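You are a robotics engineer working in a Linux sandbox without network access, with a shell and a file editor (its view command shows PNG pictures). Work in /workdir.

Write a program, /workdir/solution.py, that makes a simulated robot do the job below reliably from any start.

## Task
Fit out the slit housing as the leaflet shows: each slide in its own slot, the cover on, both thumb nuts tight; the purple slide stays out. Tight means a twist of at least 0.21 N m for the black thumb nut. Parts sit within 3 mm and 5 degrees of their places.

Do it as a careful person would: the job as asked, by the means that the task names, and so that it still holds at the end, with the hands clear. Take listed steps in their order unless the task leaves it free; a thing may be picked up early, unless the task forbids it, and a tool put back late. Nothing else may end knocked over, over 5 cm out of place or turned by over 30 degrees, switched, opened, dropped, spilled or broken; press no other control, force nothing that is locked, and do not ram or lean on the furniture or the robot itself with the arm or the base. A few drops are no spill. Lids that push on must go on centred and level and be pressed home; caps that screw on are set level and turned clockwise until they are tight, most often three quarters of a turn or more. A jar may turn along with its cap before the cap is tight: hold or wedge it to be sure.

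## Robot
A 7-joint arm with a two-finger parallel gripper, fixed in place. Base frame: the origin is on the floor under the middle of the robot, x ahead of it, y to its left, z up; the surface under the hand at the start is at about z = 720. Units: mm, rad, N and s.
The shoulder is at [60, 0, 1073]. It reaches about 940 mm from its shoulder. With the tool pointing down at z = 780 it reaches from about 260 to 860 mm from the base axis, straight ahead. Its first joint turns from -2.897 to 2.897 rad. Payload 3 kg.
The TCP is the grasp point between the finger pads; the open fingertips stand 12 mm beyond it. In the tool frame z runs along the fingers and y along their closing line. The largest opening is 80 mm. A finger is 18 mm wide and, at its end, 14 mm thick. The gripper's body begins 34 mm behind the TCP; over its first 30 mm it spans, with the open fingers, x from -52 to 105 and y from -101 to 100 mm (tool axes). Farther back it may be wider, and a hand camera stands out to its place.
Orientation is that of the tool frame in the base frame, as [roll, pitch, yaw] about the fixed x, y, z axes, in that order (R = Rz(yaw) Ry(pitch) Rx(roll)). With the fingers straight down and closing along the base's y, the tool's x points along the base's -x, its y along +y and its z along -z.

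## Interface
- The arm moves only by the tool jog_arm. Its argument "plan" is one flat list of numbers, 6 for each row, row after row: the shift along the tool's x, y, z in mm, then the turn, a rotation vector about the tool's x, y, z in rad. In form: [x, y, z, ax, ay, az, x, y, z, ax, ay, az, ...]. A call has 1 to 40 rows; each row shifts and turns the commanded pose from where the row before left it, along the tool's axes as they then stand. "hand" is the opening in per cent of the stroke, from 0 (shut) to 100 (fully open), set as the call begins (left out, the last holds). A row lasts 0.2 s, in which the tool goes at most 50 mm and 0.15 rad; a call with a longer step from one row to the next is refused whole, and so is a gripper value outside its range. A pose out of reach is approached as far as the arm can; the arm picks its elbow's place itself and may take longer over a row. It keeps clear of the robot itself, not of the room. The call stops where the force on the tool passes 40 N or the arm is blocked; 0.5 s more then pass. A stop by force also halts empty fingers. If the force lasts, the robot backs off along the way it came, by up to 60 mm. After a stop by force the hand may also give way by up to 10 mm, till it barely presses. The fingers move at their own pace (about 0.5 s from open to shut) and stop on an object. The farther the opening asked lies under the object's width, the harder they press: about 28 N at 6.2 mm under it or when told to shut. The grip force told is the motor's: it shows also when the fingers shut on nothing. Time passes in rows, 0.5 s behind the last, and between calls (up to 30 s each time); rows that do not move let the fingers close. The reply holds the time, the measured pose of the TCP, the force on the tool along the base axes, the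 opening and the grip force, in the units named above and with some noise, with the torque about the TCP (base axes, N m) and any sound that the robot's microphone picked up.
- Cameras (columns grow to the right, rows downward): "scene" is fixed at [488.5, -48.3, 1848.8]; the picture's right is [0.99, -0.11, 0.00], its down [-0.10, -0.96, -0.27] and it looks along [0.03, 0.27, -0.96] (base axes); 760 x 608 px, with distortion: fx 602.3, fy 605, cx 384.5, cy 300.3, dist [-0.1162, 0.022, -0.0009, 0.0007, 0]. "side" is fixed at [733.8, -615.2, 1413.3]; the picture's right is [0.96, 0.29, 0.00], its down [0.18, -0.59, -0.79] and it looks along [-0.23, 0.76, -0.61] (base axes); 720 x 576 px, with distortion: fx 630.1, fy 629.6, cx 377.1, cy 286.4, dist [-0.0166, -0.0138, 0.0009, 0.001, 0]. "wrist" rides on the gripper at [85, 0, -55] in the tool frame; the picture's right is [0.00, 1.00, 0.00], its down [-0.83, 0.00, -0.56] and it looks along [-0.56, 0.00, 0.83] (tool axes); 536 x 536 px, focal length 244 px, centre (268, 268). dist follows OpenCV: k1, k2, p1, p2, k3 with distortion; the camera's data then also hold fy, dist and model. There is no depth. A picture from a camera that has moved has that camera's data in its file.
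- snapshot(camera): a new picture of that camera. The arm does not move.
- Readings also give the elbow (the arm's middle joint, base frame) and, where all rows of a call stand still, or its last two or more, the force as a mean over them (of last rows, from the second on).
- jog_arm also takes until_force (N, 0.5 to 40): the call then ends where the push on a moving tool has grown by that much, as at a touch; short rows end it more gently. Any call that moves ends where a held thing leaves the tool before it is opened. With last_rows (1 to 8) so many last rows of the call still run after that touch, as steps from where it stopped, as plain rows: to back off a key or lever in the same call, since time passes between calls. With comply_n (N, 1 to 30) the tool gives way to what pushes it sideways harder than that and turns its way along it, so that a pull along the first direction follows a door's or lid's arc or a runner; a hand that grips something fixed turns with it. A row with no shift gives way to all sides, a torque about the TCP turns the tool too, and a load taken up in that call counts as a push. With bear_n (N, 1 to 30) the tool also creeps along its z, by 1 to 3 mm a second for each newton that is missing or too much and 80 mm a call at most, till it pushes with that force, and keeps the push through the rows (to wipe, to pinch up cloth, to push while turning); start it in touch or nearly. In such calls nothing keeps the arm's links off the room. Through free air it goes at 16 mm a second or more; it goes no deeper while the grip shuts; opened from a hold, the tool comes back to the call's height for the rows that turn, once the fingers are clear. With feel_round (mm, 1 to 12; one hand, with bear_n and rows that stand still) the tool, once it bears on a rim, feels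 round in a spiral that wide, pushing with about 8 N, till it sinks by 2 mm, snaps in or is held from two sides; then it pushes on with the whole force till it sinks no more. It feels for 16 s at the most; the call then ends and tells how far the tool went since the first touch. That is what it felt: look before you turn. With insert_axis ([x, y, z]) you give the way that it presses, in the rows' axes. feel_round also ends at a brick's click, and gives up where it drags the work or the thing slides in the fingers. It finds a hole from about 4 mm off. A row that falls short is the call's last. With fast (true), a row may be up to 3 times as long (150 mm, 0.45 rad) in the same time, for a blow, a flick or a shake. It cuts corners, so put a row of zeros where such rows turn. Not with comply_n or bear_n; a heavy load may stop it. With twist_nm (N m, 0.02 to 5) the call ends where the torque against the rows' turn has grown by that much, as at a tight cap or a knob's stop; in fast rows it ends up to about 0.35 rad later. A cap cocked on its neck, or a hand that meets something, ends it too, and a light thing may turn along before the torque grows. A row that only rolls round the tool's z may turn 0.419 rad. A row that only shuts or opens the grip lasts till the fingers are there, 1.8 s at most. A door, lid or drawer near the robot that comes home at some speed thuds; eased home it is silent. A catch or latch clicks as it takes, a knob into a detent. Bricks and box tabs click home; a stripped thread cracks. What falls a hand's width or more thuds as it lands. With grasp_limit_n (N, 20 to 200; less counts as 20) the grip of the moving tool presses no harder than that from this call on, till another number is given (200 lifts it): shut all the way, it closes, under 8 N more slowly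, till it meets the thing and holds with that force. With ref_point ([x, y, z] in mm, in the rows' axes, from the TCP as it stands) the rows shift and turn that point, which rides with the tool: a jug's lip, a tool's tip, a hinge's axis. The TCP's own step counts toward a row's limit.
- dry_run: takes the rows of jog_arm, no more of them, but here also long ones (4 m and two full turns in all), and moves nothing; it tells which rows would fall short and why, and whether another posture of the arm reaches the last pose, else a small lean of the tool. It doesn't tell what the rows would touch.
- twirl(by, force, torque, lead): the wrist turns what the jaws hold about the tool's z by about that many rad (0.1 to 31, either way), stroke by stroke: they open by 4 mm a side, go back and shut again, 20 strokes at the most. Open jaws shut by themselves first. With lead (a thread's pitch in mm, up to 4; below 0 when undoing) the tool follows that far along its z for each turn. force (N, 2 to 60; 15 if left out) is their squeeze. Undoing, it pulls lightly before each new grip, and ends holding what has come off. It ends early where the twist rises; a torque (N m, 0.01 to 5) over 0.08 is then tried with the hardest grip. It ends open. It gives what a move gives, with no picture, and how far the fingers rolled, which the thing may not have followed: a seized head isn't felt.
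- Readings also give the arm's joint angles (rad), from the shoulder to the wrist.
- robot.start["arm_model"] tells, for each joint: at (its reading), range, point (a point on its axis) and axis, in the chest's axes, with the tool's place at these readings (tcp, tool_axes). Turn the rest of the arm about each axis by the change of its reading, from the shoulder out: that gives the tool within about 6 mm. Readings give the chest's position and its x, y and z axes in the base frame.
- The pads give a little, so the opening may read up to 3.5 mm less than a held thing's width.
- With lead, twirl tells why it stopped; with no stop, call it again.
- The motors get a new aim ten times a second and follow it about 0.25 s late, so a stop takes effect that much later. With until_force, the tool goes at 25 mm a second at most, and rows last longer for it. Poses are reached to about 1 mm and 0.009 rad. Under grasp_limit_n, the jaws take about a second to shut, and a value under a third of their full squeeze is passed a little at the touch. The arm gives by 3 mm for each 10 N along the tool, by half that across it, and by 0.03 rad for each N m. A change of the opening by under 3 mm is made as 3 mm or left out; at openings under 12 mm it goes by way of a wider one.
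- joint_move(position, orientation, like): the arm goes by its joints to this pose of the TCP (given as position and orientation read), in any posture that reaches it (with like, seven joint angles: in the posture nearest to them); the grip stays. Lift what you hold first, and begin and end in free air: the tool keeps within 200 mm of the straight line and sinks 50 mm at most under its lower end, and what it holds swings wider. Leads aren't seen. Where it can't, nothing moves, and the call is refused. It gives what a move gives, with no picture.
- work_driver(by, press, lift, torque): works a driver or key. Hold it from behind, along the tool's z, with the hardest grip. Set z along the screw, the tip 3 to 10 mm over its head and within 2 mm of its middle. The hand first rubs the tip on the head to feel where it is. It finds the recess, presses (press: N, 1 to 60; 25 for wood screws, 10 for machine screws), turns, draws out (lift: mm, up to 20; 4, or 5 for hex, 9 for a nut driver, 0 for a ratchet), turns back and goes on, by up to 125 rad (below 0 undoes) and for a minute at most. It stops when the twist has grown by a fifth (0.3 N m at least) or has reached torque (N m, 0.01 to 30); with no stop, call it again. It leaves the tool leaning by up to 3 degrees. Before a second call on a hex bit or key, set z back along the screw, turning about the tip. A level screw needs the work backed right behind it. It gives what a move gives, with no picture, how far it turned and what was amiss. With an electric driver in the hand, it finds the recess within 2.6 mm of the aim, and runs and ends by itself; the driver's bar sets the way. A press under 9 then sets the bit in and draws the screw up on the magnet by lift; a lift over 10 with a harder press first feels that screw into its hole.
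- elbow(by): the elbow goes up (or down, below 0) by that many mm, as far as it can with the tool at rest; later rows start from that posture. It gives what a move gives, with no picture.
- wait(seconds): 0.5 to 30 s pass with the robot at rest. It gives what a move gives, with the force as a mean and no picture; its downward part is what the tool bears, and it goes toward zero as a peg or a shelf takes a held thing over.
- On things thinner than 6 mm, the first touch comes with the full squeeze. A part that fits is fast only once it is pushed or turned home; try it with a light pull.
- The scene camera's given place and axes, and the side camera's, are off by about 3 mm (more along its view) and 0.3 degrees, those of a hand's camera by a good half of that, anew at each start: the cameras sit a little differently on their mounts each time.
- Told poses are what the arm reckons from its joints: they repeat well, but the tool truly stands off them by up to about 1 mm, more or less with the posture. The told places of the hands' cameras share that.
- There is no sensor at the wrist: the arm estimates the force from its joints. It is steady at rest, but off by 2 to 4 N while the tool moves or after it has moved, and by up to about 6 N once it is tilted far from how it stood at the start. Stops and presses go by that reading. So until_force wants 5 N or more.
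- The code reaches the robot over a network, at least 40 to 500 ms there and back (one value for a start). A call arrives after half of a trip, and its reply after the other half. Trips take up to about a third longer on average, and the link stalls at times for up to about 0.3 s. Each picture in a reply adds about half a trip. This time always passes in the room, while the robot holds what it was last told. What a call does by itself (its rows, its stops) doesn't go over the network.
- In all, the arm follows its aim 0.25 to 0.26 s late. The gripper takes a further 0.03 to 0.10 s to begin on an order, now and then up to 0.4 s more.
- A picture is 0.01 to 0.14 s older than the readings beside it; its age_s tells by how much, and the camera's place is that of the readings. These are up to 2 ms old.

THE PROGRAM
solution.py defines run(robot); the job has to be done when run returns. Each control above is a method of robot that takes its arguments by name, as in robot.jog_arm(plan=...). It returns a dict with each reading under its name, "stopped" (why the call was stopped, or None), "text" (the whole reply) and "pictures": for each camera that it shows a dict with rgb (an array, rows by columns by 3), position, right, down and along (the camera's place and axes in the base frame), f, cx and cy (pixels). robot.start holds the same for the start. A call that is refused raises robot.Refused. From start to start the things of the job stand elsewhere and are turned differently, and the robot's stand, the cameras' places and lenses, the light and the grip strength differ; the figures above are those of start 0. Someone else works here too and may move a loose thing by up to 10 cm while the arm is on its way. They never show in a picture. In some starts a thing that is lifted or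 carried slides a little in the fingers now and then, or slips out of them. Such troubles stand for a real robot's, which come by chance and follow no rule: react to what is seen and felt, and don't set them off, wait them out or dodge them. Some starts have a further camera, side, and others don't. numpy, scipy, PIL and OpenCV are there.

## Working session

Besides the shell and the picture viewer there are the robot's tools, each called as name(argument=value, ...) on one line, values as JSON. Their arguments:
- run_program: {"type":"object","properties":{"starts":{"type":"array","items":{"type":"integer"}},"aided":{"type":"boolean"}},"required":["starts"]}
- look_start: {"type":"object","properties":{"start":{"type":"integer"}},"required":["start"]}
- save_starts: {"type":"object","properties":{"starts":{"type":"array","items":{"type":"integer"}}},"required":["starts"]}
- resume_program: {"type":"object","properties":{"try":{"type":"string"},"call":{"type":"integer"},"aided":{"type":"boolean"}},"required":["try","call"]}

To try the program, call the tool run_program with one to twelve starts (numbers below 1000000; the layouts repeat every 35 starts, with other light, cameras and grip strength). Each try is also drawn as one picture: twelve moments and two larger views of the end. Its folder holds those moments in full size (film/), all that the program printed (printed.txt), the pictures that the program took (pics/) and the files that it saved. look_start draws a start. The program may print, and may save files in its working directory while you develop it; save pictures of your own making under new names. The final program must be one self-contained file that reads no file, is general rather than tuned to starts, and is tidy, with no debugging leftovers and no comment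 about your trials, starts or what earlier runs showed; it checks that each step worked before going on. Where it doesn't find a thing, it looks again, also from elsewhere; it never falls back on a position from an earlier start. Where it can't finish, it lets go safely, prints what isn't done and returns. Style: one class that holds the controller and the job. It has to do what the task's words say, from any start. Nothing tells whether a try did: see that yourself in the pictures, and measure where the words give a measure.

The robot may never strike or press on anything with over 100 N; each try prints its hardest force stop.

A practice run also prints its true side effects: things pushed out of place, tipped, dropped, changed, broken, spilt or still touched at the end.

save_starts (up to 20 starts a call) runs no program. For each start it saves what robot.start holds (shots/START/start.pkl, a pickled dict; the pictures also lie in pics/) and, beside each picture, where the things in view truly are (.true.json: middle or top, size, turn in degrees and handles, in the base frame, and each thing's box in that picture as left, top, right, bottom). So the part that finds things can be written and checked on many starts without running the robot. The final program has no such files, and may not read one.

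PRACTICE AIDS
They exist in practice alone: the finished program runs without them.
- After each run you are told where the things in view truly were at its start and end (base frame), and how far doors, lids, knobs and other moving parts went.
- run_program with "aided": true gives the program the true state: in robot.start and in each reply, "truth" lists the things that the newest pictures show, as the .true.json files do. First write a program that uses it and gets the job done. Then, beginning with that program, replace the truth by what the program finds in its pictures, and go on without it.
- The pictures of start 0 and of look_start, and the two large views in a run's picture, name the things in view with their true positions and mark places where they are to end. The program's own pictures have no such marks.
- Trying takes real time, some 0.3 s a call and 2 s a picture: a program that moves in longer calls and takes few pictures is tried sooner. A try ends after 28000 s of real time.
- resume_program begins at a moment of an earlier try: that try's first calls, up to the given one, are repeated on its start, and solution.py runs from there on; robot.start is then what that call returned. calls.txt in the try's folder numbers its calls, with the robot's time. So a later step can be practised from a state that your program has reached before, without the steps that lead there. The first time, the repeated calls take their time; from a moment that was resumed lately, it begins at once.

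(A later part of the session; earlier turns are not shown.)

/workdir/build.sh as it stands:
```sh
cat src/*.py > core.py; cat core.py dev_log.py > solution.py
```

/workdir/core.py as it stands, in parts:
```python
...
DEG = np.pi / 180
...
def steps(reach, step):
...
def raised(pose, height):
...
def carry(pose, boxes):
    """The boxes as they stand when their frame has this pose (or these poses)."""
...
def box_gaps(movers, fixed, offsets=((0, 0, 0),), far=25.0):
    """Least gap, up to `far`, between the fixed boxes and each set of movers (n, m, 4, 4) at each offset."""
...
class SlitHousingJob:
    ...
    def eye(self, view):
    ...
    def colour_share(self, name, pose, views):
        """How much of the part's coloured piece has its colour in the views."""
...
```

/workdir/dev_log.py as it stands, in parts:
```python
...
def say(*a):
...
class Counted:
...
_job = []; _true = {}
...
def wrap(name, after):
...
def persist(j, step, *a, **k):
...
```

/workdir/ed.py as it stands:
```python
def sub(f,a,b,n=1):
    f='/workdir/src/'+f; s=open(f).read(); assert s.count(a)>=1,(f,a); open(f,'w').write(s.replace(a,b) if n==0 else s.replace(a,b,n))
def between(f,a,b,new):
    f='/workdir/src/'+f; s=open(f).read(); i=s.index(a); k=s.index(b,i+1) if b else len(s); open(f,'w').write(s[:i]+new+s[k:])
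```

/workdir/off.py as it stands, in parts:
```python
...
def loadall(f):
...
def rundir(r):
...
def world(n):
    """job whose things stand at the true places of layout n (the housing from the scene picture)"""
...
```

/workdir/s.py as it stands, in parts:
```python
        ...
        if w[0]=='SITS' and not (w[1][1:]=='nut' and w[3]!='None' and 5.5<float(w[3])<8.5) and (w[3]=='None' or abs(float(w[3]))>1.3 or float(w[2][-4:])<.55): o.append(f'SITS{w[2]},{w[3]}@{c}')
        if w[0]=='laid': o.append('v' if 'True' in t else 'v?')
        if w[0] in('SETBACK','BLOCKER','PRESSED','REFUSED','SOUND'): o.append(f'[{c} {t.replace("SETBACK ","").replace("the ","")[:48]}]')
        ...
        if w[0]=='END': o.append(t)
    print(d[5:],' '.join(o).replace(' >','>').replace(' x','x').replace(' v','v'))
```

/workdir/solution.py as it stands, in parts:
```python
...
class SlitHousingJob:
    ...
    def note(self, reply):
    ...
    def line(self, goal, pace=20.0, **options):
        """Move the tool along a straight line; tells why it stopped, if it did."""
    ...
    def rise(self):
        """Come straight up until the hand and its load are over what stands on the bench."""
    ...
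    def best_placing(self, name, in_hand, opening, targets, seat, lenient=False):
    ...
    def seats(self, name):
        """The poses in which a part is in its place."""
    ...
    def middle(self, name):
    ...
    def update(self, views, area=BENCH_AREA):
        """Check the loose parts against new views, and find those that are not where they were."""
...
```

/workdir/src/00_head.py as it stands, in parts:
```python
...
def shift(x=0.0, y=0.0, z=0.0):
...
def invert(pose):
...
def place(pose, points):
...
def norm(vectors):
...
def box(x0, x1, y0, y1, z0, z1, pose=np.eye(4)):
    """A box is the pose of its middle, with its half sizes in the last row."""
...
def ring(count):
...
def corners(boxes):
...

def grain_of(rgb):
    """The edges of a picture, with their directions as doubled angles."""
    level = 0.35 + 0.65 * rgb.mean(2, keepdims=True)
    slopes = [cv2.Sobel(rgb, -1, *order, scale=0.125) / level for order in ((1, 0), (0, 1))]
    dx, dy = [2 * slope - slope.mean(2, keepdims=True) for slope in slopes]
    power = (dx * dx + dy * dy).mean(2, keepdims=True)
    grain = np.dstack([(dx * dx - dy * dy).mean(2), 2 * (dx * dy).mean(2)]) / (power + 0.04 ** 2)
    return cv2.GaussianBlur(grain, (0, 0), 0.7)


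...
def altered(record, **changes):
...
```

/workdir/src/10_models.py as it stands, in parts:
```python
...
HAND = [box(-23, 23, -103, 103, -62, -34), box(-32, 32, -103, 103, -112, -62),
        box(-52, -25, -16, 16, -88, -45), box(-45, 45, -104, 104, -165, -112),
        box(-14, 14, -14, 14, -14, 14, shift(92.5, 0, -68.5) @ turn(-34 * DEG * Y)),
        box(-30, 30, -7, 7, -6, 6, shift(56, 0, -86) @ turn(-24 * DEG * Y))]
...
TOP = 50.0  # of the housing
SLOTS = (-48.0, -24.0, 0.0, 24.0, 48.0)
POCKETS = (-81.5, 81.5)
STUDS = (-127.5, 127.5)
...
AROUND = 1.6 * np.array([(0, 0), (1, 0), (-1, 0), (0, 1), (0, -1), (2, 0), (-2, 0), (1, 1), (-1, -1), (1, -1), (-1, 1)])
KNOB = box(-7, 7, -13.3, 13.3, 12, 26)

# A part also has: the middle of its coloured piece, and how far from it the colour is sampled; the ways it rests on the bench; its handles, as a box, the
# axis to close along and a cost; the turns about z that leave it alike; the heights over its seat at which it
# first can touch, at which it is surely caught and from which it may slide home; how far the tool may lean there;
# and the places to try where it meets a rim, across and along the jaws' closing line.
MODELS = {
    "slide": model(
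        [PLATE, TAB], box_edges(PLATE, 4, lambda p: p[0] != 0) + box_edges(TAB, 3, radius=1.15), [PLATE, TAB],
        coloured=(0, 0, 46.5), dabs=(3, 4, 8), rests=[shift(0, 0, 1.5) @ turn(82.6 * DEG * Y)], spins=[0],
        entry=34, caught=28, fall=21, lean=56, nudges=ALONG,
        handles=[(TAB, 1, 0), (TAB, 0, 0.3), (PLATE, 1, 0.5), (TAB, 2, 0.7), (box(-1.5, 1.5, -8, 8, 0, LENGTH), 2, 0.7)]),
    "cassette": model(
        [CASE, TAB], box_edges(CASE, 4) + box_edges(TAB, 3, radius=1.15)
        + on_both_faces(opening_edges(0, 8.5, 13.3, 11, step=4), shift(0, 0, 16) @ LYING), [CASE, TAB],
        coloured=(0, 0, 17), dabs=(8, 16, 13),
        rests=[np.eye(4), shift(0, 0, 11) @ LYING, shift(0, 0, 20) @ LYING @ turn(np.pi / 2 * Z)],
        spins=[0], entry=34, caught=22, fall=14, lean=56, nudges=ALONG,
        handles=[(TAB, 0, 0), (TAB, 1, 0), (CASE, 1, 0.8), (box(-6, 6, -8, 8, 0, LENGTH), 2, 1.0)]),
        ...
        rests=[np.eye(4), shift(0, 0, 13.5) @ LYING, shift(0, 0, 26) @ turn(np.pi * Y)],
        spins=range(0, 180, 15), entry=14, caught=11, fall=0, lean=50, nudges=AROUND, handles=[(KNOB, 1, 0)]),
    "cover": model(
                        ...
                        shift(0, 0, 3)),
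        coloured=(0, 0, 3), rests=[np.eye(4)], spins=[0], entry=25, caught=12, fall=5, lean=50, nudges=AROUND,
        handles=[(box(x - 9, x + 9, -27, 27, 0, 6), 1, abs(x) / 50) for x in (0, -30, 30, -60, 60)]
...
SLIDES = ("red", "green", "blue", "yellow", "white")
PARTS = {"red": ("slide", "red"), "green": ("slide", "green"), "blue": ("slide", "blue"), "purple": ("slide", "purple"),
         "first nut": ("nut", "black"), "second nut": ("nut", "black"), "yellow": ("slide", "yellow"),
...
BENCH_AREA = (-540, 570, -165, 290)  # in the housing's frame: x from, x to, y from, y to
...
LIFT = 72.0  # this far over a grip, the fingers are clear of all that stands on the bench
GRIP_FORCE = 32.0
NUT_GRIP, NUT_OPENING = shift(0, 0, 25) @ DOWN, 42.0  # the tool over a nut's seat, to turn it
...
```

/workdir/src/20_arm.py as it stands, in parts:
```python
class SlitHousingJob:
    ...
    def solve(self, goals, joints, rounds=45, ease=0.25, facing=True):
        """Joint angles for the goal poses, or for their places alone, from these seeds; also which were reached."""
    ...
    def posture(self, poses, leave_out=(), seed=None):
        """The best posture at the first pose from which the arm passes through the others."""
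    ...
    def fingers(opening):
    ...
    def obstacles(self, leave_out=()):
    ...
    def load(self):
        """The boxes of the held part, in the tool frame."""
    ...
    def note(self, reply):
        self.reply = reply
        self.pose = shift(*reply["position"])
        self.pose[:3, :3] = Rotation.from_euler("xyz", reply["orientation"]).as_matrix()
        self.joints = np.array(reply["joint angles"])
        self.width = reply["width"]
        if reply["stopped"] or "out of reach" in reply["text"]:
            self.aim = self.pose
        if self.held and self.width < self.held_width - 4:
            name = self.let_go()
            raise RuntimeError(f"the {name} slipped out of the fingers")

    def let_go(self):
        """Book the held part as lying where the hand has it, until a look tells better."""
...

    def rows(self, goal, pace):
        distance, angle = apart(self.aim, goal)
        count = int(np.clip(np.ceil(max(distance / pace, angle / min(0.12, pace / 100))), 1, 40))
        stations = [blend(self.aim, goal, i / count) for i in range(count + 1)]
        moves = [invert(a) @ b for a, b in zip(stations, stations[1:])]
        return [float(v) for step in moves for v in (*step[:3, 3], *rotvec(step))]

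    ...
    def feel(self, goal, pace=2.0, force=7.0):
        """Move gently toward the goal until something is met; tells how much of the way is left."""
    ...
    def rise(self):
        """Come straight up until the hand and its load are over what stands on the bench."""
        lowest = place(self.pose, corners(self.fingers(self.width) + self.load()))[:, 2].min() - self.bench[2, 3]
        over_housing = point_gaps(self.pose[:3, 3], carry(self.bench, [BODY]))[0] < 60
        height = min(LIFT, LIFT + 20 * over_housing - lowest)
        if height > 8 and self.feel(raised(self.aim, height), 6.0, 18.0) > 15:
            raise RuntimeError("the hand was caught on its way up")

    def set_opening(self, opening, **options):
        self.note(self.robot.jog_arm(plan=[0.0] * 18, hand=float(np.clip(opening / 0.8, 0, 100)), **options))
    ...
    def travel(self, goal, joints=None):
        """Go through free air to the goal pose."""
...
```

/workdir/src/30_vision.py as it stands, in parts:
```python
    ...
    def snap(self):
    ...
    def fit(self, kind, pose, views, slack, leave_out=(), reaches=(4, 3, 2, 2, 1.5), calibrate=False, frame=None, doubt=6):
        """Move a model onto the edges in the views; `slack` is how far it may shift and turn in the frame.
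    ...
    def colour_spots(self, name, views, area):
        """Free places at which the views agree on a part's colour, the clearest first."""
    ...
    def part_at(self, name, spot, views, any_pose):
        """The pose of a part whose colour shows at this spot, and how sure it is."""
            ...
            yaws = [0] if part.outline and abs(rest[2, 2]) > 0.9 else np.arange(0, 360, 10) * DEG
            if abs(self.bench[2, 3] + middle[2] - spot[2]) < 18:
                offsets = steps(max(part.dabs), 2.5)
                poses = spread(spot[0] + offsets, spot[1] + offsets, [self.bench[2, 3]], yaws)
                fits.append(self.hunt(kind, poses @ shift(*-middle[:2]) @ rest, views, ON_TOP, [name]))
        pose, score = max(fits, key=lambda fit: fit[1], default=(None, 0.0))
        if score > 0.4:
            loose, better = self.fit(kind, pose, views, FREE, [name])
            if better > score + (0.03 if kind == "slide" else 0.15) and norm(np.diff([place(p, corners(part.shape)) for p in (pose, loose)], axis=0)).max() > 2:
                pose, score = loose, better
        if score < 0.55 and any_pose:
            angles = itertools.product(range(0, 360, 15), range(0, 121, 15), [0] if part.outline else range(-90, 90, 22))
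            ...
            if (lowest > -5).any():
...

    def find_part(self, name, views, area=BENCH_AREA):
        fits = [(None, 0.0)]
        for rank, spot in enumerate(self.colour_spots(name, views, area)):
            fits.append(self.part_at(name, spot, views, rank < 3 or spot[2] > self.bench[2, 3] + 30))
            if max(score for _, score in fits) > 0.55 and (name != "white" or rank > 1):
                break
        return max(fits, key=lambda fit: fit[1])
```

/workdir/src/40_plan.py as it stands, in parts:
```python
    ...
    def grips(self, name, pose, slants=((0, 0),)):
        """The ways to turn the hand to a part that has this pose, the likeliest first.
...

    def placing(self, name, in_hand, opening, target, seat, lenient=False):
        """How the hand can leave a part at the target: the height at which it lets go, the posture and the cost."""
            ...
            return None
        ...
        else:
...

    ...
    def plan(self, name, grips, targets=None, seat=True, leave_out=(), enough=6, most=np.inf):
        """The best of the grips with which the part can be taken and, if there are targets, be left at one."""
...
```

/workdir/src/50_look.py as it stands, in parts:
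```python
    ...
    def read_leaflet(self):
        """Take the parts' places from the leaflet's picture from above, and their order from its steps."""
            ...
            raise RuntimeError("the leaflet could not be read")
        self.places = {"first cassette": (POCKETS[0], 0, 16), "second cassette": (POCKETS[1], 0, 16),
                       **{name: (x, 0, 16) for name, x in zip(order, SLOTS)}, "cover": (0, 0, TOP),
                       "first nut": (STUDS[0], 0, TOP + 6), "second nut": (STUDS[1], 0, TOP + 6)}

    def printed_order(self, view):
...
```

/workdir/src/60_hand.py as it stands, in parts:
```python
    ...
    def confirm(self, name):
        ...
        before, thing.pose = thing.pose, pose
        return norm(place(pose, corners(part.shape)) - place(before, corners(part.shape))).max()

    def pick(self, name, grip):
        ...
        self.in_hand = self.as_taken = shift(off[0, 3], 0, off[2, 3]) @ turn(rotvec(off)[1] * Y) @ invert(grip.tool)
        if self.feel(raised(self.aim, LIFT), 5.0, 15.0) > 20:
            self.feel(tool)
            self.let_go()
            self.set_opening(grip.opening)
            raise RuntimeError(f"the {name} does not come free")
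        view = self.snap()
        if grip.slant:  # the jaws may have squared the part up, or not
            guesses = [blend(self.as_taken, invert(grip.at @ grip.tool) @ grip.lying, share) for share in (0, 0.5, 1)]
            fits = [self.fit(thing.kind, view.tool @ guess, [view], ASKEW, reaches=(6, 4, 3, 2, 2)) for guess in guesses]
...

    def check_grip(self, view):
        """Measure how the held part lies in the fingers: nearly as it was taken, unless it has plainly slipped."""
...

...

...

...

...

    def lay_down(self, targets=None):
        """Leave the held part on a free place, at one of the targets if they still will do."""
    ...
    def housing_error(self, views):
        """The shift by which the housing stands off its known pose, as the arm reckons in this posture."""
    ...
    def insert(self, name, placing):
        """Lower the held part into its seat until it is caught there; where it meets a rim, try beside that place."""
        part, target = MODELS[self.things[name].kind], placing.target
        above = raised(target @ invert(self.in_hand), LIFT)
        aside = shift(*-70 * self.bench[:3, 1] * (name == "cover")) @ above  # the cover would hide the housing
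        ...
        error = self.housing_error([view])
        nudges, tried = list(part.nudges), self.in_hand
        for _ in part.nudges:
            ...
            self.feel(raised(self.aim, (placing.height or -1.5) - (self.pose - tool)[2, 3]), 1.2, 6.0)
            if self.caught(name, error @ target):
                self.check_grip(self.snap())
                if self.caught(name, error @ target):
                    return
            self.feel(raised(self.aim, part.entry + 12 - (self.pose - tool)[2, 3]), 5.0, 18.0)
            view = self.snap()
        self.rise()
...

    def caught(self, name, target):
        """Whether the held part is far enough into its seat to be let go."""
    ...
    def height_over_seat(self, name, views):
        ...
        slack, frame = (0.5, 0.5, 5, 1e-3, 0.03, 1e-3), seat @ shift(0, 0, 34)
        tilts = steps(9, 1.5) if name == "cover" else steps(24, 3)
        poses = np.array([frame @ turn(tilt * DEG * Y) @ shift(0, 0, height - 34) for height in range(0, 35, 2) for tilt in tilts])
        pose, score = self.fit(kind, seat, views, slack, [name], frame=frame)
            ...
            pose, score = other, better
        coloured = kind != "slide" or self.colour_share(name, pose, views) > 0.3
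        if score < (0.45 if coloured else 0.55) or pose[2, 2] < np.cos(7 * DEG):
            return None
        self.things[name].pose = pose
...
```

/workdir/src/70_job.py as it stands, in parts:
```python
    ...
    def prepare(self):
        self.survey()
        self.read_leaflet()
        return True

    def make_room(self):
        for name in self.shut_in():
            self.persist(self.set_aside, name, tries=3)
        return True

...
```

resume_program(try="028_start20", call=473, aided=true)

```text
start 20: the program ran to its end; ended at 807 s after 23 calls; force stops 0; side effects: op nut0 is still touched; picture: runs/030_start20/film.png
truly, at the start (base frame, mm): yellow attenuator slide middle [476.0, 279.0, 725.0], turned -17.0 degrees; green nickel filter slide middle [499.0, 505.0, 725.0], turned -125.0 degrees; red divergence slit slide middle [245.0, 656.0, 725.0], turned -9.0 degrees; blue beam mask slide middle [358.0, 376.0, 725.0], turned 69.0 degrees; white scatter slit slide middle [386.0, 721.0, 725.0], turned 42.0 degrees; brass foil cassette middle [587.0, 676.0, 749.0], turned 164.0 degrees; brass foil cassette middle [222.0, 572.0, 749.0], turned -90.0 degrees; slotted cover middle [918.0, 170.0, 737.0], turned 46.0 degrees; black thumb nut middle [617.0, 206.0, 733.0], turned 60.0 degrees; black thumb nut middle [759.0, 179.0, 733.0], turned -93.0 degrees; purple pinhole slide middle [356.0, 556.0, 759.0], turned -45.0 degrees; slide block middle [368.0, 544.0, 736.0], turned -45.0 degrees; leaflet middle [742.0, 445.0, 853.0], turned -45.0 degrees
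truly, at the end (base frame, mm): yellow attenuator slide middle [549.0, 362.0, 766.0], turned -45.0 degrees; green nickel filter slide middle [567.0, 346.0, 766.0], turned -45.0 degrees; red divergence slit slide middle [583.0, 329.0, 766.0], turned 135.0 degrees; blue beam mask slide middle [601.0, 312.0, 766.0], turned 135.0 degrees; white scatter slit slide middle [617.0, 295.0, 766.0], turned 135.0 degrees; brass foil cassette middle [641.0, 272.0, 766.0], turned 135.0 degrees; brass foil cassette middle [527.0, 386.0, 766.0], turned -45.0 degrees; slotted cover middle [582.0, 329.0, 773.0], turned 135.0 degrees; black thumb nut middle [493.0, 419.0, 797.0], turned 59.0 degrees; black thumb nut middle [759.0, 179.0, 733.0], turned -93.0 degrees; slide block middle [368.0, 544.0, 736.0], turned -45.0 degrees; purple pinhole slide middle [356.0, 556.0, 759.0], turned -45.0 degrees; leaflet middle [742.0, 445.0, 853.0], turned -45.0 degrees
start [494. 420. 799.] 0 [492.6, 419.8, 809.4] [0.9, -1.5, 2.3]
5.9 stopped in row 2: it sank and bears again, or is held from two sides; the commanded pose is now the measured one [] ['mean force', "joints allow a turn about the tool's z of", 'the tool went since the first touch', 'stopped in row 2']
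   [493. 419. 797.] 0 [492.2, 419.7, 807.2] [1.7, 0.5, 3.3]
17.4 None [] ['mean force', "joints allow a turn about the tool's z of", 'the tool went since the first touch']
   [493. 419. 797.] 0 [492.1, 419.7, 806.8] [12.8, -1.3, 7.0]
touch 2.5 0 [485. 419. 800.] 0 [484.2, 419.1, 810.5] [1.9, 1.1, 1.5]
17.5 None [] ['mean force', "joints allow a turn about the tool's z of", 'the tool went since the first touch']
   [488. 420. 800.] 1 [487.0, 420.9, 810.4] [-0.1, 1.7, 7.7]
touch 0 -2.5 [494. 416. 800.] 1 [493.3, 416.4, 810.4] [1.2, -1.2, 2.0]
6.6 stopped in row 2: it sank and bears again, or is held from two sides; the commanded pose is now the measured one [] ['mean force', "joints allow a turn about the tool's z of", 'the tool went since the first touch', 'stopped in row 2']
   [493. 419. 797.] 0 [492.0, 419.4, 807.9] [2.1, -0.9, 2.3]
touch -2 2 [493. 422. 800.] 0 [492.0, 422.6, 811.3] [-1.3, -1.6, 2.6]
7.1 stopped in row 2: it sank and bears again, or is held from two sides; the commanded pose is now the measured one [] ['mean force', "joints allow a turn about the tool's z of", 'the tool went since the first touch', 'stopped in row 2']
   [493. 419. 797.] 0 [491.4, 419.1, 807.6] [0.5, -0.4, 2.6]
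```

```bash
cd /workdir && head -30 exp.py | cut -c1-200
```

```text
import numpy as np
def run(robot):
    def show(tag, r):
        r2 = robot.snapshot(camera="wrist")
        nuts = [t for t in r2.get("truth", []) if "nut" in t["name"]]
        t = min(nuts, key=lambda t: np.linalg.norm(np.array(t["centre"]) - r["position"])) if nuts else None
        print(tag, "yaw %.1f" % np.degrees(r["orientation"][2]), "tq", r["wrist_torque"], "F", r["ft_force"], "w", r["width"], r["gripper_force"], r["stopped"], t and (t["yaw"], t["centre"][2]))
    show("start", robot.wait(seconds=0.5))
    for i in range(8):
        show("step", robot.jog_arm(plan=[0, 0, 0, 0, 0, 0.02] * 5))
    show("wait", robot.wait(seconds=2))
    show("open", robot.jog_arm(plan=[0] * 18, hand=52))
```

```bash
cd /workdir && cat > /tmp/e.py <<'EOF'
from ed import *
sub('60_hand.py','''            if self.caught(name, error @ target):
                self.check_grip(self.snap())''','''            if (name not in NUTS or self.sinks()) and self.caught(name, error @ target):
                self.check_grip(self.snap())''')
sub('60_hand.py','''            view = self.snap()
        self.rise()
        self.lay_down()''','''            self.aim, view = self.pose, self.snap()
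        self.rise()
        self.lay_down()''')
sub('60_hand.py','''    def caught(self, name, target):''','''    def sinks(self):
        """Feel round with the held nut on the stud's end; tells whether it sank onto the stud."""
        down = [float(v) for v in -self.pose[2, :3]]
        self.note(self.robot.jog_arm(plan=[0.0] * 12, bear_n=8, feel_round=4, insert_axis=down))
        return "sank" in (self.reply["stopped"] or "")

    def caught(self, name, target):''')
between('10_models.py','ALONG = ','MODELS = {','''KNOB = box(-7, 7, -13.3, 13.3, 12, 26)

# Places at which to try a part that meets a rim, across and along the jaws' closing line.
ALONG = 2.4 * np.array([(0, 0), (1, 0), (-1, 0), (2, 0), (-2, 0), (3, 0), (-3, 0), (0, 0.8), (0, -0.8), (4, 0), (-4, 0)])
AROUND = 1.6 * np.array([(0, 0), (1, 0), (-1, 0), (0, 1), (0, -1), (2, 0), (-2, 0), (1, 1), (-1, -1), (1, -1), (-1, 1)])
BESIDE = 2.2 * np.array([(0, 1), (0, -1), (1, 0), (-1, 0), (2.5, 0), (-2.5, 0)])  # so that a nut is felt to sink

# Besides its shape and edges, a part has
#   coloured, dabs: the middle of its coloured piece, and how far from it the colour is sampled
#   rests: the ways it rests on the bench
#   spins: the turns about z that leave it alike
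#   entry, caught, fall: the heights over its seat at which it first can touch, is surely caught, and may slide home
#   lean: how far the tool may lean at the seat
#   nudges: the places to try there
#   handles: each a box, the axis to close along and a cost
''')
sub('10_models.py','entry=14, caught=11, fall=0, lean=50, nudges=AROUND','entry=13, caught=12, fall=0, lean=50, nudges=BESIDE')
sub('10_models.py','''PARTS = {"red"''','''NUTS = ("first nut", "second nut")
PARTS = {"red"''')
between('30_vision.py','    def find_part(',None,'''    def find_part(self, name, views, area=BENCH_AREA):
        twins = [self.middle(other) for other in self.things if other != name and PARTS.get(other) == PARTS[name]]
        fits = [(None, 0.0)]
        for rank, spot in enumerate(self.colour_spots(name, views, area)):
            pose, score = self.part_at(name, spot, views, rank < 3 or spot[2] > self.bench[2, 3] + 30)
            if score and all(norm(place(pose, MODELS[PARTS[name][0]].coloured) - twin) > 18 for twin in twins):
                fits.append((pose, score))
            if max(score for _, score in fits) > 0.55 and (name != "white" or rank > 1):
                break
        return max(fits, key=lambda fit: fit[1])
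''')
sub('30_vision.py','''            if better > score + (0.03 if kind == "slide" else 0.15) and norm(np.diff([place(p, corners(part.shape)) for p in (pose, loose)], axis=0)).max() > 2:
''','''            if better > score + (0.03 if kind == "slide" else 0.15) and farthest_move(part.shape, pose, loose) > 2:
''')
sub('60_hand.py','return norm(place(pose, corners(part.shape)) - place(before, corners(part.shape))).max()','return farthest_move(part.shape, before, pose)')
sub('00_head.py','''def grain_of(''','''def farthest_move(boxes, before, after):
    """How far any corner of the boxes goes between two poses."""
    return norm(place(after, corners(boxes)) - place(before, corners(boxes))).max()


def grain_of(''')
EOF
grep -c "def sinks" src/60_hand.py || PYTHONPATH=/workdir python3 /tmp/e.py
cat >> dev_log.py <<'EOF'
wrap('sinks', lambda j, pre, r: say('  sinks', r, j.reply.get('the tool went since the first touch'), j.reply['ft_force']))
EOF
cat > mkresume.py <<'EOF'
# mkresume.py RUN CALL [extra.py]: solution.py that goes on from the snapshot at this call
from off import *
import sys,base64,os
S=loadall(rundir(sys.argv[1])+'/states.pkl'); s=[s for s in S if s['call']<=int(sys.argv[2])][-1]; print('resume at',s['call'],s['tag'])
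os.system('sh build.sh')
open('solution.py','a').write(f'''
def resumed(robot):
    import base64
    st = pickle.loads(base64.b64decode({base64.b64encode(pickle.dumps(s['state']))!r}))
    j = object.__new__(_J); j.__dict__.update(st); j.robot = Counted(robot); j.views = []; j.postures = {{}}; _job.append(j)
    j.note(j.robot.wait(seconds=0.5))
    _J.bare = lambda j, p: (lambda q: (q[...,0]>-500)&(q[...,0]<540)&(q[...,1]>-135)&(q[...,1]<255))(place(invert(j.bench), p))
    return j
def run(robot):
    j = resumed(robot)
    for name in [n for n in j.places if n not in j.done]:
        if not j.persist(j.install, name, tries=8): break
        j.done.append(name)
    say('END', len(j.done))
'''+(open(sys.argv[3]).read() if len(sys.argv)>3 else ''))
EOF
cat > exp1.py <<'EOF'
def run(robot):
    j = resumed(robot); name = j.held; H = j.things['housing'].pose
    for k in range(6):
        j.insert(name, altered(p := j.best_placing(name, j.in_hand, j.release, j.seats(name), True, lenient=True), target=shift(*(k > 0) * 1.8 * ring(5)[k - 1]) @ p.target))
        t = min([t for t in _true['r']['truth'] if 'nut' in t['name']], key=lambda t: norm(j.pose[:3, 3] - t['centre']))
        print(k, _calls[0], t['centre'], t['tilt'])
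        j.rise()
EOF
python3 mkresume.py 028_start22 507 exp1.py
```

```text
0
resume at 507 pick/pick/take/install/logged/persist
```

resume_program(try="028_start22", call=507, aided=true)

```text
start 22: the program crashed; ended at 882 s after 14 calls; force stops 0; side effects: op nut1 is still touched; picture: runs/031_start22/film.png
truly, at the start (base frame, mm): yellow attenuator slide middle [482.0, 46.0, 727.0], turned 0.0 degrees; green nickel filter slide middle [607.0, 31.0, 728.0], turned -174.0 degrees; red divergence slit slide middle [647.0, 324.0, 725.0], turned -67.0 degrees; blue beam mask slide middle [443.0, 6.0, 725.0], turned 152.0 degrees; white scatter slit slide middle [463.0, 245.0, 725.0], turned 64.0 degrees; brass foil cassette middle [678.0, 160.0, 749.0], turned 166.0 degrees; brass foil cassette middle [457.0, 136.0, 749.0], turned -34.0 degrees; slotted cover middle [605.0, -439.0, 737.0], turned 15.0 degrees; black thumb nut middle [479.0, -129.0, 733.0], turned 74.0 degrees; black thumb nut middle [434.0, -236.0, 733.0], turned 35.0 degrees; purple pinhole slide middle [545.0, 241.0, 759.0], turned -90.0 degrees; slide block middle [545.0, 225.0, 736.0], turned -90.0 degrees; leaflet middle [739.0, -110.0, 853.0], turned -90.0 degrees
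truly, at the end (base frame, mm): yellow attenuator slide middle [545.0, -32.0, 766.0], turned -90.0 degrees; green nickel filter slide middle [545.0, -56.0, 766.0], turned 90.0 degrees; red divergence slit slide middle [545.0, -80.0, 766.0], turned 90.0 degrees; blue beam mask slide middle [545.0, -104.0, 766.0], turned 90.0 degrees; white scatter slit slide middle [546.0, -128.0, 766.0], turned 90.0 degrees; brass foil cassette middle [545.0, -161.0, 766.0], turned -91.0 degrees; brass foil cassette middle [545.0, 1.0, 766.0], turned -90.0 degrees; slotted cover middle [546.0, -81.0, 773.0], turned 90.0 degrees; black thumb nut middle [545.0, 48.0, 789.0], turned 113.0 degrees; black thumb nut middle [545.0, -208.0, 797.0], turned -169.0 degrees; leaflet middle [739.0, -110.0, 853.0], turned -90.0 degrees; cover rest middle [605.0, -440.0, 727.0], turned -75.0 degrees; slide block middle [545.0, 225.0, 736.0], turned -90.0 degrees
0 13 [545.0, -208.0, 797.0] 0
Traceback (most recent call last):
  File "solution.py", line 1860, in run
    j.rise()
    ~~~~~~^^
  File "solution.py", line 576, in rise
    raise RuntimeError("the hand was caught on its way up")
RuntimeError: the hand was caught on its way up
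```

```bash
cd /workdir && cut -c1-150 runs/031_start22/dev.txt; cat > exp1.py <<'EOF'
def run(robot):
    j = resumed(robot); name = j.held
    def nut():
        j.robot.snapshot(camera='wrist')
        t = min([t for t in _true['r']['truth'] if 'nut' in t['name']], key=lambda t: norm(j.pose[:3, 3] - t['centre']))
        return t['centre'], t['tilt'], j.reply['position'], j.reply['ft_force']
    j.insert(name, j.best_placing(name, j.in_hand, j.release, j.seats(name), True, lenient=True)); print(*nut())
    for k in range(6):
        j.line(raised(j.aim, 1.5), 0.5); print(*nut())
        if norm(j.reply['ft_force']) > 25: break
EOF
python3 mkresume.py 028_start22 507 exp1.py
```

```text
[1] INSERT snut lean50 cam-0.8 h0 cost0.2
[5]   housing 0.77/0.77 (1.9,0.6,0.3|-0.0,0.0,0.1)
[5]   grip 0.44/0.66 (-0.1,-0.0,-0.2|-0.0,0.0,0.0) ERR (-0.0,0.0,-0.1|-0.7,-0.8,85.9)
[11]   stop feel insert r 9: touch 811.4 0.16
[12]   stop new insert r 2: it sank and bears again, or is held from two sides 809.1 0.19
[12]   sinks True [1.0, 1.3, -2.3] [0.8, 0.7, 2.9]
[12]   caught True (-0.7,-1.3,8.3|-0.2,0.6,-0.2)
[13]   grip 0.31/0.66 (-1.0,0.0,2.2|0.0,-0.0,0.0) ERR (-0.1,-1.3,0.1|-0.6,0.4,78.8)
[13]   caught True (-3.0,-1.3,7.6|-0.2,0.6,-0.2)
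[14]   stop feel rise r 3: touch 809.5 0.29
resume at 507 pick/pick/take/install/logged/persist
```

resume_program(try="028_start22", call=507, aided=true)

```text
start 22: the program ran to its end; ended at 887 s after 26 calls; force stops 0; side effects: op nut1 is still touched; picture: runs/032_start22/film.png
truly, at the start (base frame, mm): yellow attenuator slide middle [482.0, 46.0, 727.0], turned 0.0 degrees; green nickel filter slide middle [607.0, 31.0, 728.0], turned -174.0 degrees; red divergence slit slide middle [647.0, 324.0, 725.0], turned -67.0 degrees; blue beam mask slide middle [443.0, 6.0, 725.0], turned 152.0 degrees; white scatter slit slide middle [463.0, 245.0, 725.0], turned 64.0 degrees; brass foil cassette middle [678.0, 160.0, 749.0], turned 166.0 degrees; brass foil cassette middle [457.0, 136.0, 749.0], turned -34.0 degrees; slotted cover middle [605.0, -439.0, 737.0], turned 15.0 degrees; black thumb nut middle [479.0, -129.0, 733.0], turned 74.0 degrees; black thumb nut middle [434.0, -236.0, 733.0], turned 35.0 degrees; purple pinhole slide middle [545.0, 241.0, 759.0], turned -90.0 degrees; slide block middle [545.0, 225.0, 736.0], turned -90.0 degrees; leaflet middle [739.0, -110.0, 853.0], turned -90.0 degrees
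truly, at the end (base frame, mm): yellow attenuator slide middle [545.0, -32.0, 766.0], turned -90.0 degrees; green nickel filter slide middle [545.0, -56.0, 766.0], turned 90.0 degrees; red divergence slit slide middle [545.0, -80.0, 766.0], turned 90.0 degrees; blue beam mask slide middle [545.0, -104.0, 766.0], turned 90.0 degrees; white scatter slit slide middle [546.0, -128.0, 766.0], turned 90.0 degrees; brass foil cassette middle [545.0, -161.0, 766.0], turned -91.0 degrees; brass foil cassette middle [545.0, 1.0, 766.0], turned -90.0 degrees; slotted cover middle [546.0, -81.0, 773.0], turned 90.0 degrees; black thumb nut middle [545.0, 48.0, 789.0], turned 113.0 degrees; black thumb nut middle [545.0, -208.0, 805.0], turned -176.0 degrees; leaflet middle [739.0, -110.0, 853.0], turned -90.0 degrees; cover rest middle [605.0, -440.0, 727.0], turned -75.0 degrees
[545.0, -208.0, 797.0] 0 [545.0, -219.3, 808.6] [-0.2, 1.8, 3.6]
[545.0, -208.0, 798.0] 0 [545.2, -218.8, 809.4] [0.7, 1.4, 1.6]
[545.0, -208.0, 799.0] 0 [545.4, -219.2, 811.6] [1.4, 1.7, 1.7]
[545.0, -208.0, 801.0] 0 [545.1, -219.0, 812.8] [1.3, 1.7, 1.2]
[545.0, -208.0, 803.0] 0 [545.2, -219.1, 814.7] [0.6, 0.0, 1.1]
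[545.0, -208.0, 804.0] 0 [545.3, -219.0, 815.6] [1.3, -0.2, 1.3]
[545.0, -208.0, 806.0] 0 [545.2, -219.0, 817.5] [1.1, -0.7, 0.3]
```

```bash
cd /workdir && for d in runs/02[2-8]*; do [ -f $d/dev.txt ] && awk -v d=$d '/INSERT cove/{f=1;printf "%s %s",d,$4} f==1&&/housing/{printf " H%s %s",$3,$4; f=2} f&&/caught/{printf " %s",substr($3,1,1)} f&&/SITS/{print " SITS",$4,$5; f=0} f&&/SETBACK/{print " SETB"; f=0}' $d/dev.txt; done | sed 's/runs.//; s/|[^)]*)/)/g; s/H[0-9.]*\///' | cut -c1-120; python3 - <<'EOF'
from off import *
import collections
Y_=collections.defaultdict(list)
for n in range(35):
    j=world(n)
    for k,t in j.things.items():
        if t.kind in('nut','cassette','slide') and k!='purple': Y_[t.kind].append(place(invert(j.bench),j.middle(k))[:2].round())
for k,v in Y_.items():
    v=np.array(v); print(k,len(v),np.histogram(v[:,1],[-140,-100,-80,-60,-40,0,300])[0])
print(sorted([tuple(map(int,p)) for p in Y_['nut'] if p[1]<-40]))
print(sorted([tuple(map(int,p)) for p in Y_['cassette'] if p[1]<-40]))
EOF
```

```text
023_start1 lean0 0.59 (-0.0,0.1,0.1) T T SITS 0.64/0.64 -0.0
023_start10 lean0 0.66 (0.5,-0.2,0.1) T T SITS 0.61/0.61 -0.2
023_start8 lean35 0.49 (0.6,-0.2,0.9) F F T T SITS 0.55/0.55 0.3
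026_start11 lean0 0.63 (-0.3,-0.0,-0.1) SETB
026_start11 lean10 0.50 (-0.0,-0.1,0.1) T T SITS 0.75/0.75 0.1
026_start13 lean0 0.62 (0.6,0.2,0.2) T T SITS 0.55/0.55 1.3
026_start2 lean0 0.57 (0.3,-0.1,-0.2) T T SITS 0.63/0.63 0.1
026_start3 lean0 0.62 (-0.0,0.3,0.0) T T SITS 0.59/0.59 0.8
026_start4 lean10 0.73 (0.3,-0.3,-0.2) F T T SITS 0.66/0.66 -0.3
026_start9 lean0 0.67 (0.5,0.0,-0.0) T T SITS 0.58/0.58 0.8
027_start14 lean5 0.62 (-0.3,0.3,0.0) T T SITS 0.60/0.60 0.3
027_start15 lean15 0.40 (-0.1,0.4,-0.4) T T SITS 0.59/0.59 0.9
027_start16 lean0 0.59 (0.4,0.0,-0.2) T T SITS 0.69/0.69 0.9
027_start17 lean0 SETB
027_start17 lean5 0.49 (-0.1,0.5,0.5) T T SITS 0.67/0.72 1.0
027_start18 lean0 0.59 (0.5,0.1,0.1) T T SITS 0.49/0.49 0.8
028_start19 lean0 0.65 (0.2,0.5,-0.0) T T SITS 0.55/0.57 0.4
028_start20 lean35 0.56 (0.8,-0.2,0.5) F F T T SITS 0.64/0.64 -0.4
028_start21 lean0 0.73 (0.3,0.3,-0.2) T T SITS 0.64/0.64 0.9
028_start22 lean0 0.68 (-0.1,0.1,-0.2) T T SITS 0.65/0.70 1.0
028_start24 lean20 0.55 (-0.2,-0.1,-0.5) T T SITS 0.62/0.62 0.5
nut 70 [ 4 12 18 10 11 14]
slide 175 [23 21 25 18  4 83]
cassette 70 [ 4 20  7  0  2 37]
[(-111, -77), (-46, -59), (-22, -61), (-10, -132), (-2, -99), (14, -82), (28, -71), (28, -70), (29, -71), (35, -71), (50, -73), (53, -66), (61, -81), (70, -64), (73, -97), (74, -112), (79, -91), (83, -69), (107, -144), (108, -60), (111, -63), (117, -61), (119, -59), (121, -60), (122, -136), (125, -94), (134, -96), (141, -84), (151, -62), (159, -71), (160, -111), (163, -59), (163, -58), (166, -68), (172, -82), (172, -54), (176, -95), (178, -71), (178, -62), (179, -98), (180, -61), (211, -56), (227, -55), (231, -60), (252, -91)]
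[(-461, -71), (-429, -72), (-427, -83), (-424, -95), (-406, -78), (-366, -90), (-361, -86), (-355, -95), (-352, -98), (-347, -92), (-327, -95), (-318, -64), (-311, -84), (-298, -88), (-285, -91), (-277, -86), (-246, -91), (-235, -90), (-230, -104), (-225, -93), (-215, -79), (-212, -88), (-211, -88), (-210, -87), (-160, -101), (-142, -83), (-137, -114), (-96, -66), (-81, -133), (-45, -93), (9, -76)]
```

```bash
cd /workdir && cat > /tmp/e.py <<'EOF'
from ed import *
sub('60_hand.py','''        if self.feel(raised(self.aim, LIFT), 5.0, 15.0) > 20:
            self.feel(tool)
            self.let_go()
            self.set_opening(grip.opening)
            raise RuntimeError(f"the {name} does not come free")
        view = self.snap()''','''        self.lift()
        view = self.snap()''')
sub('60_hand.py','''    def check_grip(self, view):''','''    def lift(self):
        """Lift the part that was just gripped; where it meets something, bring it back and leave it."""
        way = [self.aim]
        for pose in self.way_up():
            if self.feel(pose, 5.0, 15.0) > 6:
                for back in reversed(way):
                    self.feel(back, 3.0)
                raise RuntimeError(f"the {self.put_down()} does not come free")
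            way.append(pose)

    def check_grip(self, view):''')
sub('20_arm.py','''    def rows(self, goal, pace):''','''    def put_down(self):
        """Open the fingers round the held part; gives its name."""
        name = self.let_go()
        self.set_opening(self.release)
        return name

    def rows(self, goal, pace):''')
sub('60_hand.py','''        self.let_go()
        self.set_opening(self.release)
''','''        self.put_down()
''')
sub('70_job.py','''        self.let_go()
        self.set_opening(self.release)
''','''        self.put_down()
''')
sub('20_arm.py','''18.0) > 15:
            raise''','''18.0) > 15:
            if self.held:
                self.put_down()
            raise''')
sub('40_plan.py','''    def placing(self, name,''','''    def way_up(self):
        """Poses by which to lift the held part, drawing it in from the bench's edge as low as there is room."""
        wanted = MODELS[self.things[self.held].kind].lane - place(invert(self.bench), self.pose[:3, 3])[1]
        ins, ups = np.arange(0, max(1, wanted), 8)[:, None] * self.bench[:3, 1], np.arange(12, LIFT + 30, 10)
        solids, offsets = carry([self.pose], HAND + self.fingers(self.width) + self.load()), ins[:, None] + ups[:, None] * Z
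        gaps = box_gaps(solids, self.obstacles(["bench"]), offsets.reshape(-1, 3)).reshape(len(ins), -1)
        way, last, level = [], self.aim, 0
        for offset, column in zip(ins[1:], gaps[1:]):
            pose, height = shift(*offset) @ self.aim, max(level, ups[column < 7].max(initial=2) + 10)
            ends = [raised(pose, height), raised(pose, max(height, LIFT))]
            if height > ups[-1] or self.posture(ends, seed=self.joints)[0] is None:
                break
            if height > level:
                way += [raised(last, level)] * bool(level) + [raised(last, height)]
            last, level = pose, height
        return way + [raised(last, level)] * bool(level) + [raised(last, LIFT)] * bool(level < LIFT)

    def placing(self, name,''')
between('60_hand.py','''        above = raised(target @ invert(self.in_hand), LIFT)''','''        nudges, tried = list''','''        above = raised(target @ invert(self.in_hand), self.bench[2, 3] + CARRY - target[2, 3])
        self.travel(above, self.solve(above, [placing.joints], 14, 0.1)[0][0])
        view = self.snap()
        error = np.eye(4) if name == "cover" else self.housing_error([view])  # the cover hides the housing
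''')
sub('60_hand.py','''            self.feel(raised(self.aim, part.entry + 12 - (self.pose - tool)[2, 3]), 5.0, 18.0)
''','''            if self.feel(raised(self.aim, part.entry + 12 - (self.pose - tool)[2, 3]), 5.0, 18.0) > 8:
                return  # it sticks in its seat
''')
sub('10_models.py','GRIP_FORCE = ','CARRY = 90.0  # a part comes to the housing with its foot at this height\nGRIP_FORCE = ')
sub('10_models.py','entry=34, caught=28, fall=21, lean=56, nudges=ALONG,','entry=34, caught=28, fall=21, lean=56, nudges=ALONG, lane=-70,')
sub('10_models.py','entry=34, caught=22, fall=14, lean=56, nudges=ALONG,','entry=34, caught=22, fall=14, lean=56, nudges=ALONG, lane=14,')
sub('10_models.py','nudges=BESIDE, handles=[(KNOB, 1, 0)]),','nudges=BESIDE, lane=14,\n        handles=[(KNOB, 1, 0), (box(-6, 6, -6, 6, 0, 26), 2, 1.5)]),')
sub('10_models.py','''        coloured=(0, 0, 3), rests=[np.eye(4)], spins=[0], entry=25, caught=12, fall=5, lean=50, nudges=AROUND,''','''        coloured=(0, 0, 3), rests=[np.eye(4)], spins=[0], entry=25, caught=12, fall=5, lean=50, nudges=AROUND, lane=0,''')
sub('10_models.py','''#   handles: each''','''#   lane: the y in the housing's frame from which on it is safe to carry
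#   handles: each''')
sub('70_job.py','''        self.read_leaflet()
        return True
''','''        self.read_leaflet()
        for twins in (CASSETTES, NUTS):  # each goes to the end that is nearer to it
            if all(name in self.things for name in twins):
                order = sorted(twins, key=lambda name: self.middle(name) @ self.things["housing"].pose[:3, 0])
                self.things.update(dict(zip(twins, [self.things[name] for name in order])))
        return True
''')
sub('10_models.py','NUTS = (','CASSETTES, NUTS = ("first cassette", "second cassette"), (')
sub('50_look.py','''        self.places = {"first cassette": (POCKETS[0], 0, 16), "second cassette": (POCKETS[1], 0, 16),
                       **{name: (x, 0, 16) for name, x in zip(order, SLOTS)}, "cover": (0, 0, TOP),
                       "first nut": (STUDS[0], 0, TOP + 6), "second nut": (STUDS[1], 0, TOP + 6)}
''','''        groups = (CASSETTES, POCKETS, 16), (order, SLOTS, 16), (["cover"], [0], TOP), (NUTS, STUDS, TOP + 6)
        self.places = {name: (x, 0, height) for names, xs, height in groups for name, x in zip(names, xs)}
''')
EOF
grep -c "def way_up" src/40_plan.py || PYTHONPATH=/workdir python3 /tmp/e.py; sh build.sh; cat > t26.py <<'EOF'
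from off import *
import time
for n in (23,20,19):
    j=world(n)
    for name in j.places:
        y=place(invert(j.bench),j.middle(name))
        if y[1]<0:
            g=j.plan(name,j.grips(name,j.things[name].pose),enough=2)[0]
            if g:
                j.pose=j.aim=g.at@g.tool; j.joints=j.solve(j.pose,[g.joints])[0][0]; j.held=name; j.in_hand=invert(g.tool); j.width=2*g.half[1]; t=time.time()
                print(n,name,[tuple(place(invert(j.bench),(p@j.in_hand)[:3,3])[1:].round().astype(int).tolist()) for p in j.way_up()],round(y[0]),round(time.time()-t,1)); j.held=None
        j.things[name].pose=j.seats(name)[0]
EOF
OMP_NUM_THREADS=1 python3 t26.py
```

```text
0
23 first cassette [(-86, 12), (-70, 12), (-70, 42), (10, 42), (10, 72)] -361 0.3
23 red [(-80, 23), (-64, 23), (-64, 73)] -203 0.0
23 blue [(-117, 73)] 5 0.0
23 white [(-61, 73)] -248 0.0
23 first nut [(-59, 42), (-51, 42), (-51, 52), (-35, 52), (-35, 62), (13, 62), (13, 72)] 163 0.2
20 first cassette [(-83, 12), (-51, 12), (-51, 42), (13, 42), (13, 72)] -427 0.3
20 yellow [(-125, 33), (-101, 33), (-101, 73)] -25 0.1
20 blue [(-153, 13), (-121, 13), (-121, 73)] -199 0.1
20 first nut [(-63, 22), (-55, 22), (-55, 52), (-47, 52), (-47, 72), (-23, 72), (-23, 82), (17, 82)] 111 0.2
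19 first cassette [(-95, 12), (-63, 12), (-63, 42), (-47, 42), (-47, 52), (-31, 52), (-31, 82), (9, 82)] -327 0.3
19 second cassette [(-88, 12), (-80, 12), (-80, 22), (-64, 22), (-64, 42), (8, 42), (8, 72)] -211 0.3
19 yellow [(-91, 81)] -78 0.0
19 red [(-125, 23), (-117, 23), (-117, 73)] -426 0.0
19 blue [(-77, 73)] -442 0.0
19 white [(-31, 79)] -163 0.0
19 first nut [(-91, 22), (-67, 22), (-67, 32), (-59, 32), (-59, 52), (-51, 52), (-51, 72), (-27, 72), (-27, 82), (21, 82)] 79 0.3
19 second nut [(-37, 12), (-29, 12), (-29, 22), (11, 22), (11, 72)] 229 0.1
```

```bash
cd /workdir && cat > /tmp/e.py <<'EOF'
from ed import *
sub('60_hand.py','''        tilts = steps(9, 1.5) if name == "cover" else steps(24, 3)
''','''        tilts = {"cover": steps(9, 1.5), "nut": [0]}.get(kind, steps(24, 3))
''')
sub('60_hand.py','''        coloured = kind != "slide" or self.colour_share(name, pose, views) > 0.3
        if score < (0.45 if coloured else 0.55) or pose[2, 2] < np.cos(7 * DEG):
''','''        off_colour = kind == "slide" and self.colour_share(name, pose, views) < 0.3
        if score < (0.4 if kind in ("cover", "nut") else 0.45 + 0.1 * off_colour) or pose[2, 2] < np.cos(7 * DEG):
''')
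EOF
PYTHONPATH=/workdir python3 /tmp/e.py; sh build.sh; python3 - <<'EOF'
s=open('/workdir/s.py').read()
s=s.replace("if w[0]=='laid'","if w[0]=='sinks' and w[1]=='False': o.append('nosink')\n        if w[0]=='laid'")
s=s.replace("print(d[5:],' '.join(o).replace(' >','>').replace(' x','x').replace(' v','v'))","t=' '.join(o).replace(' >','>').replace(' x','x').replace(' v','v').replace(' slipped out of fingers',' SLIP').replace(\"SOUND ['heard: \",'').replace(\"']\",''); print(d[5:],t if len(t)<900 else t[:800]+' ... '+t[-60:])")
open('/workdir/s.py','w').write(s)
EOF
```

```text
(no output)
```

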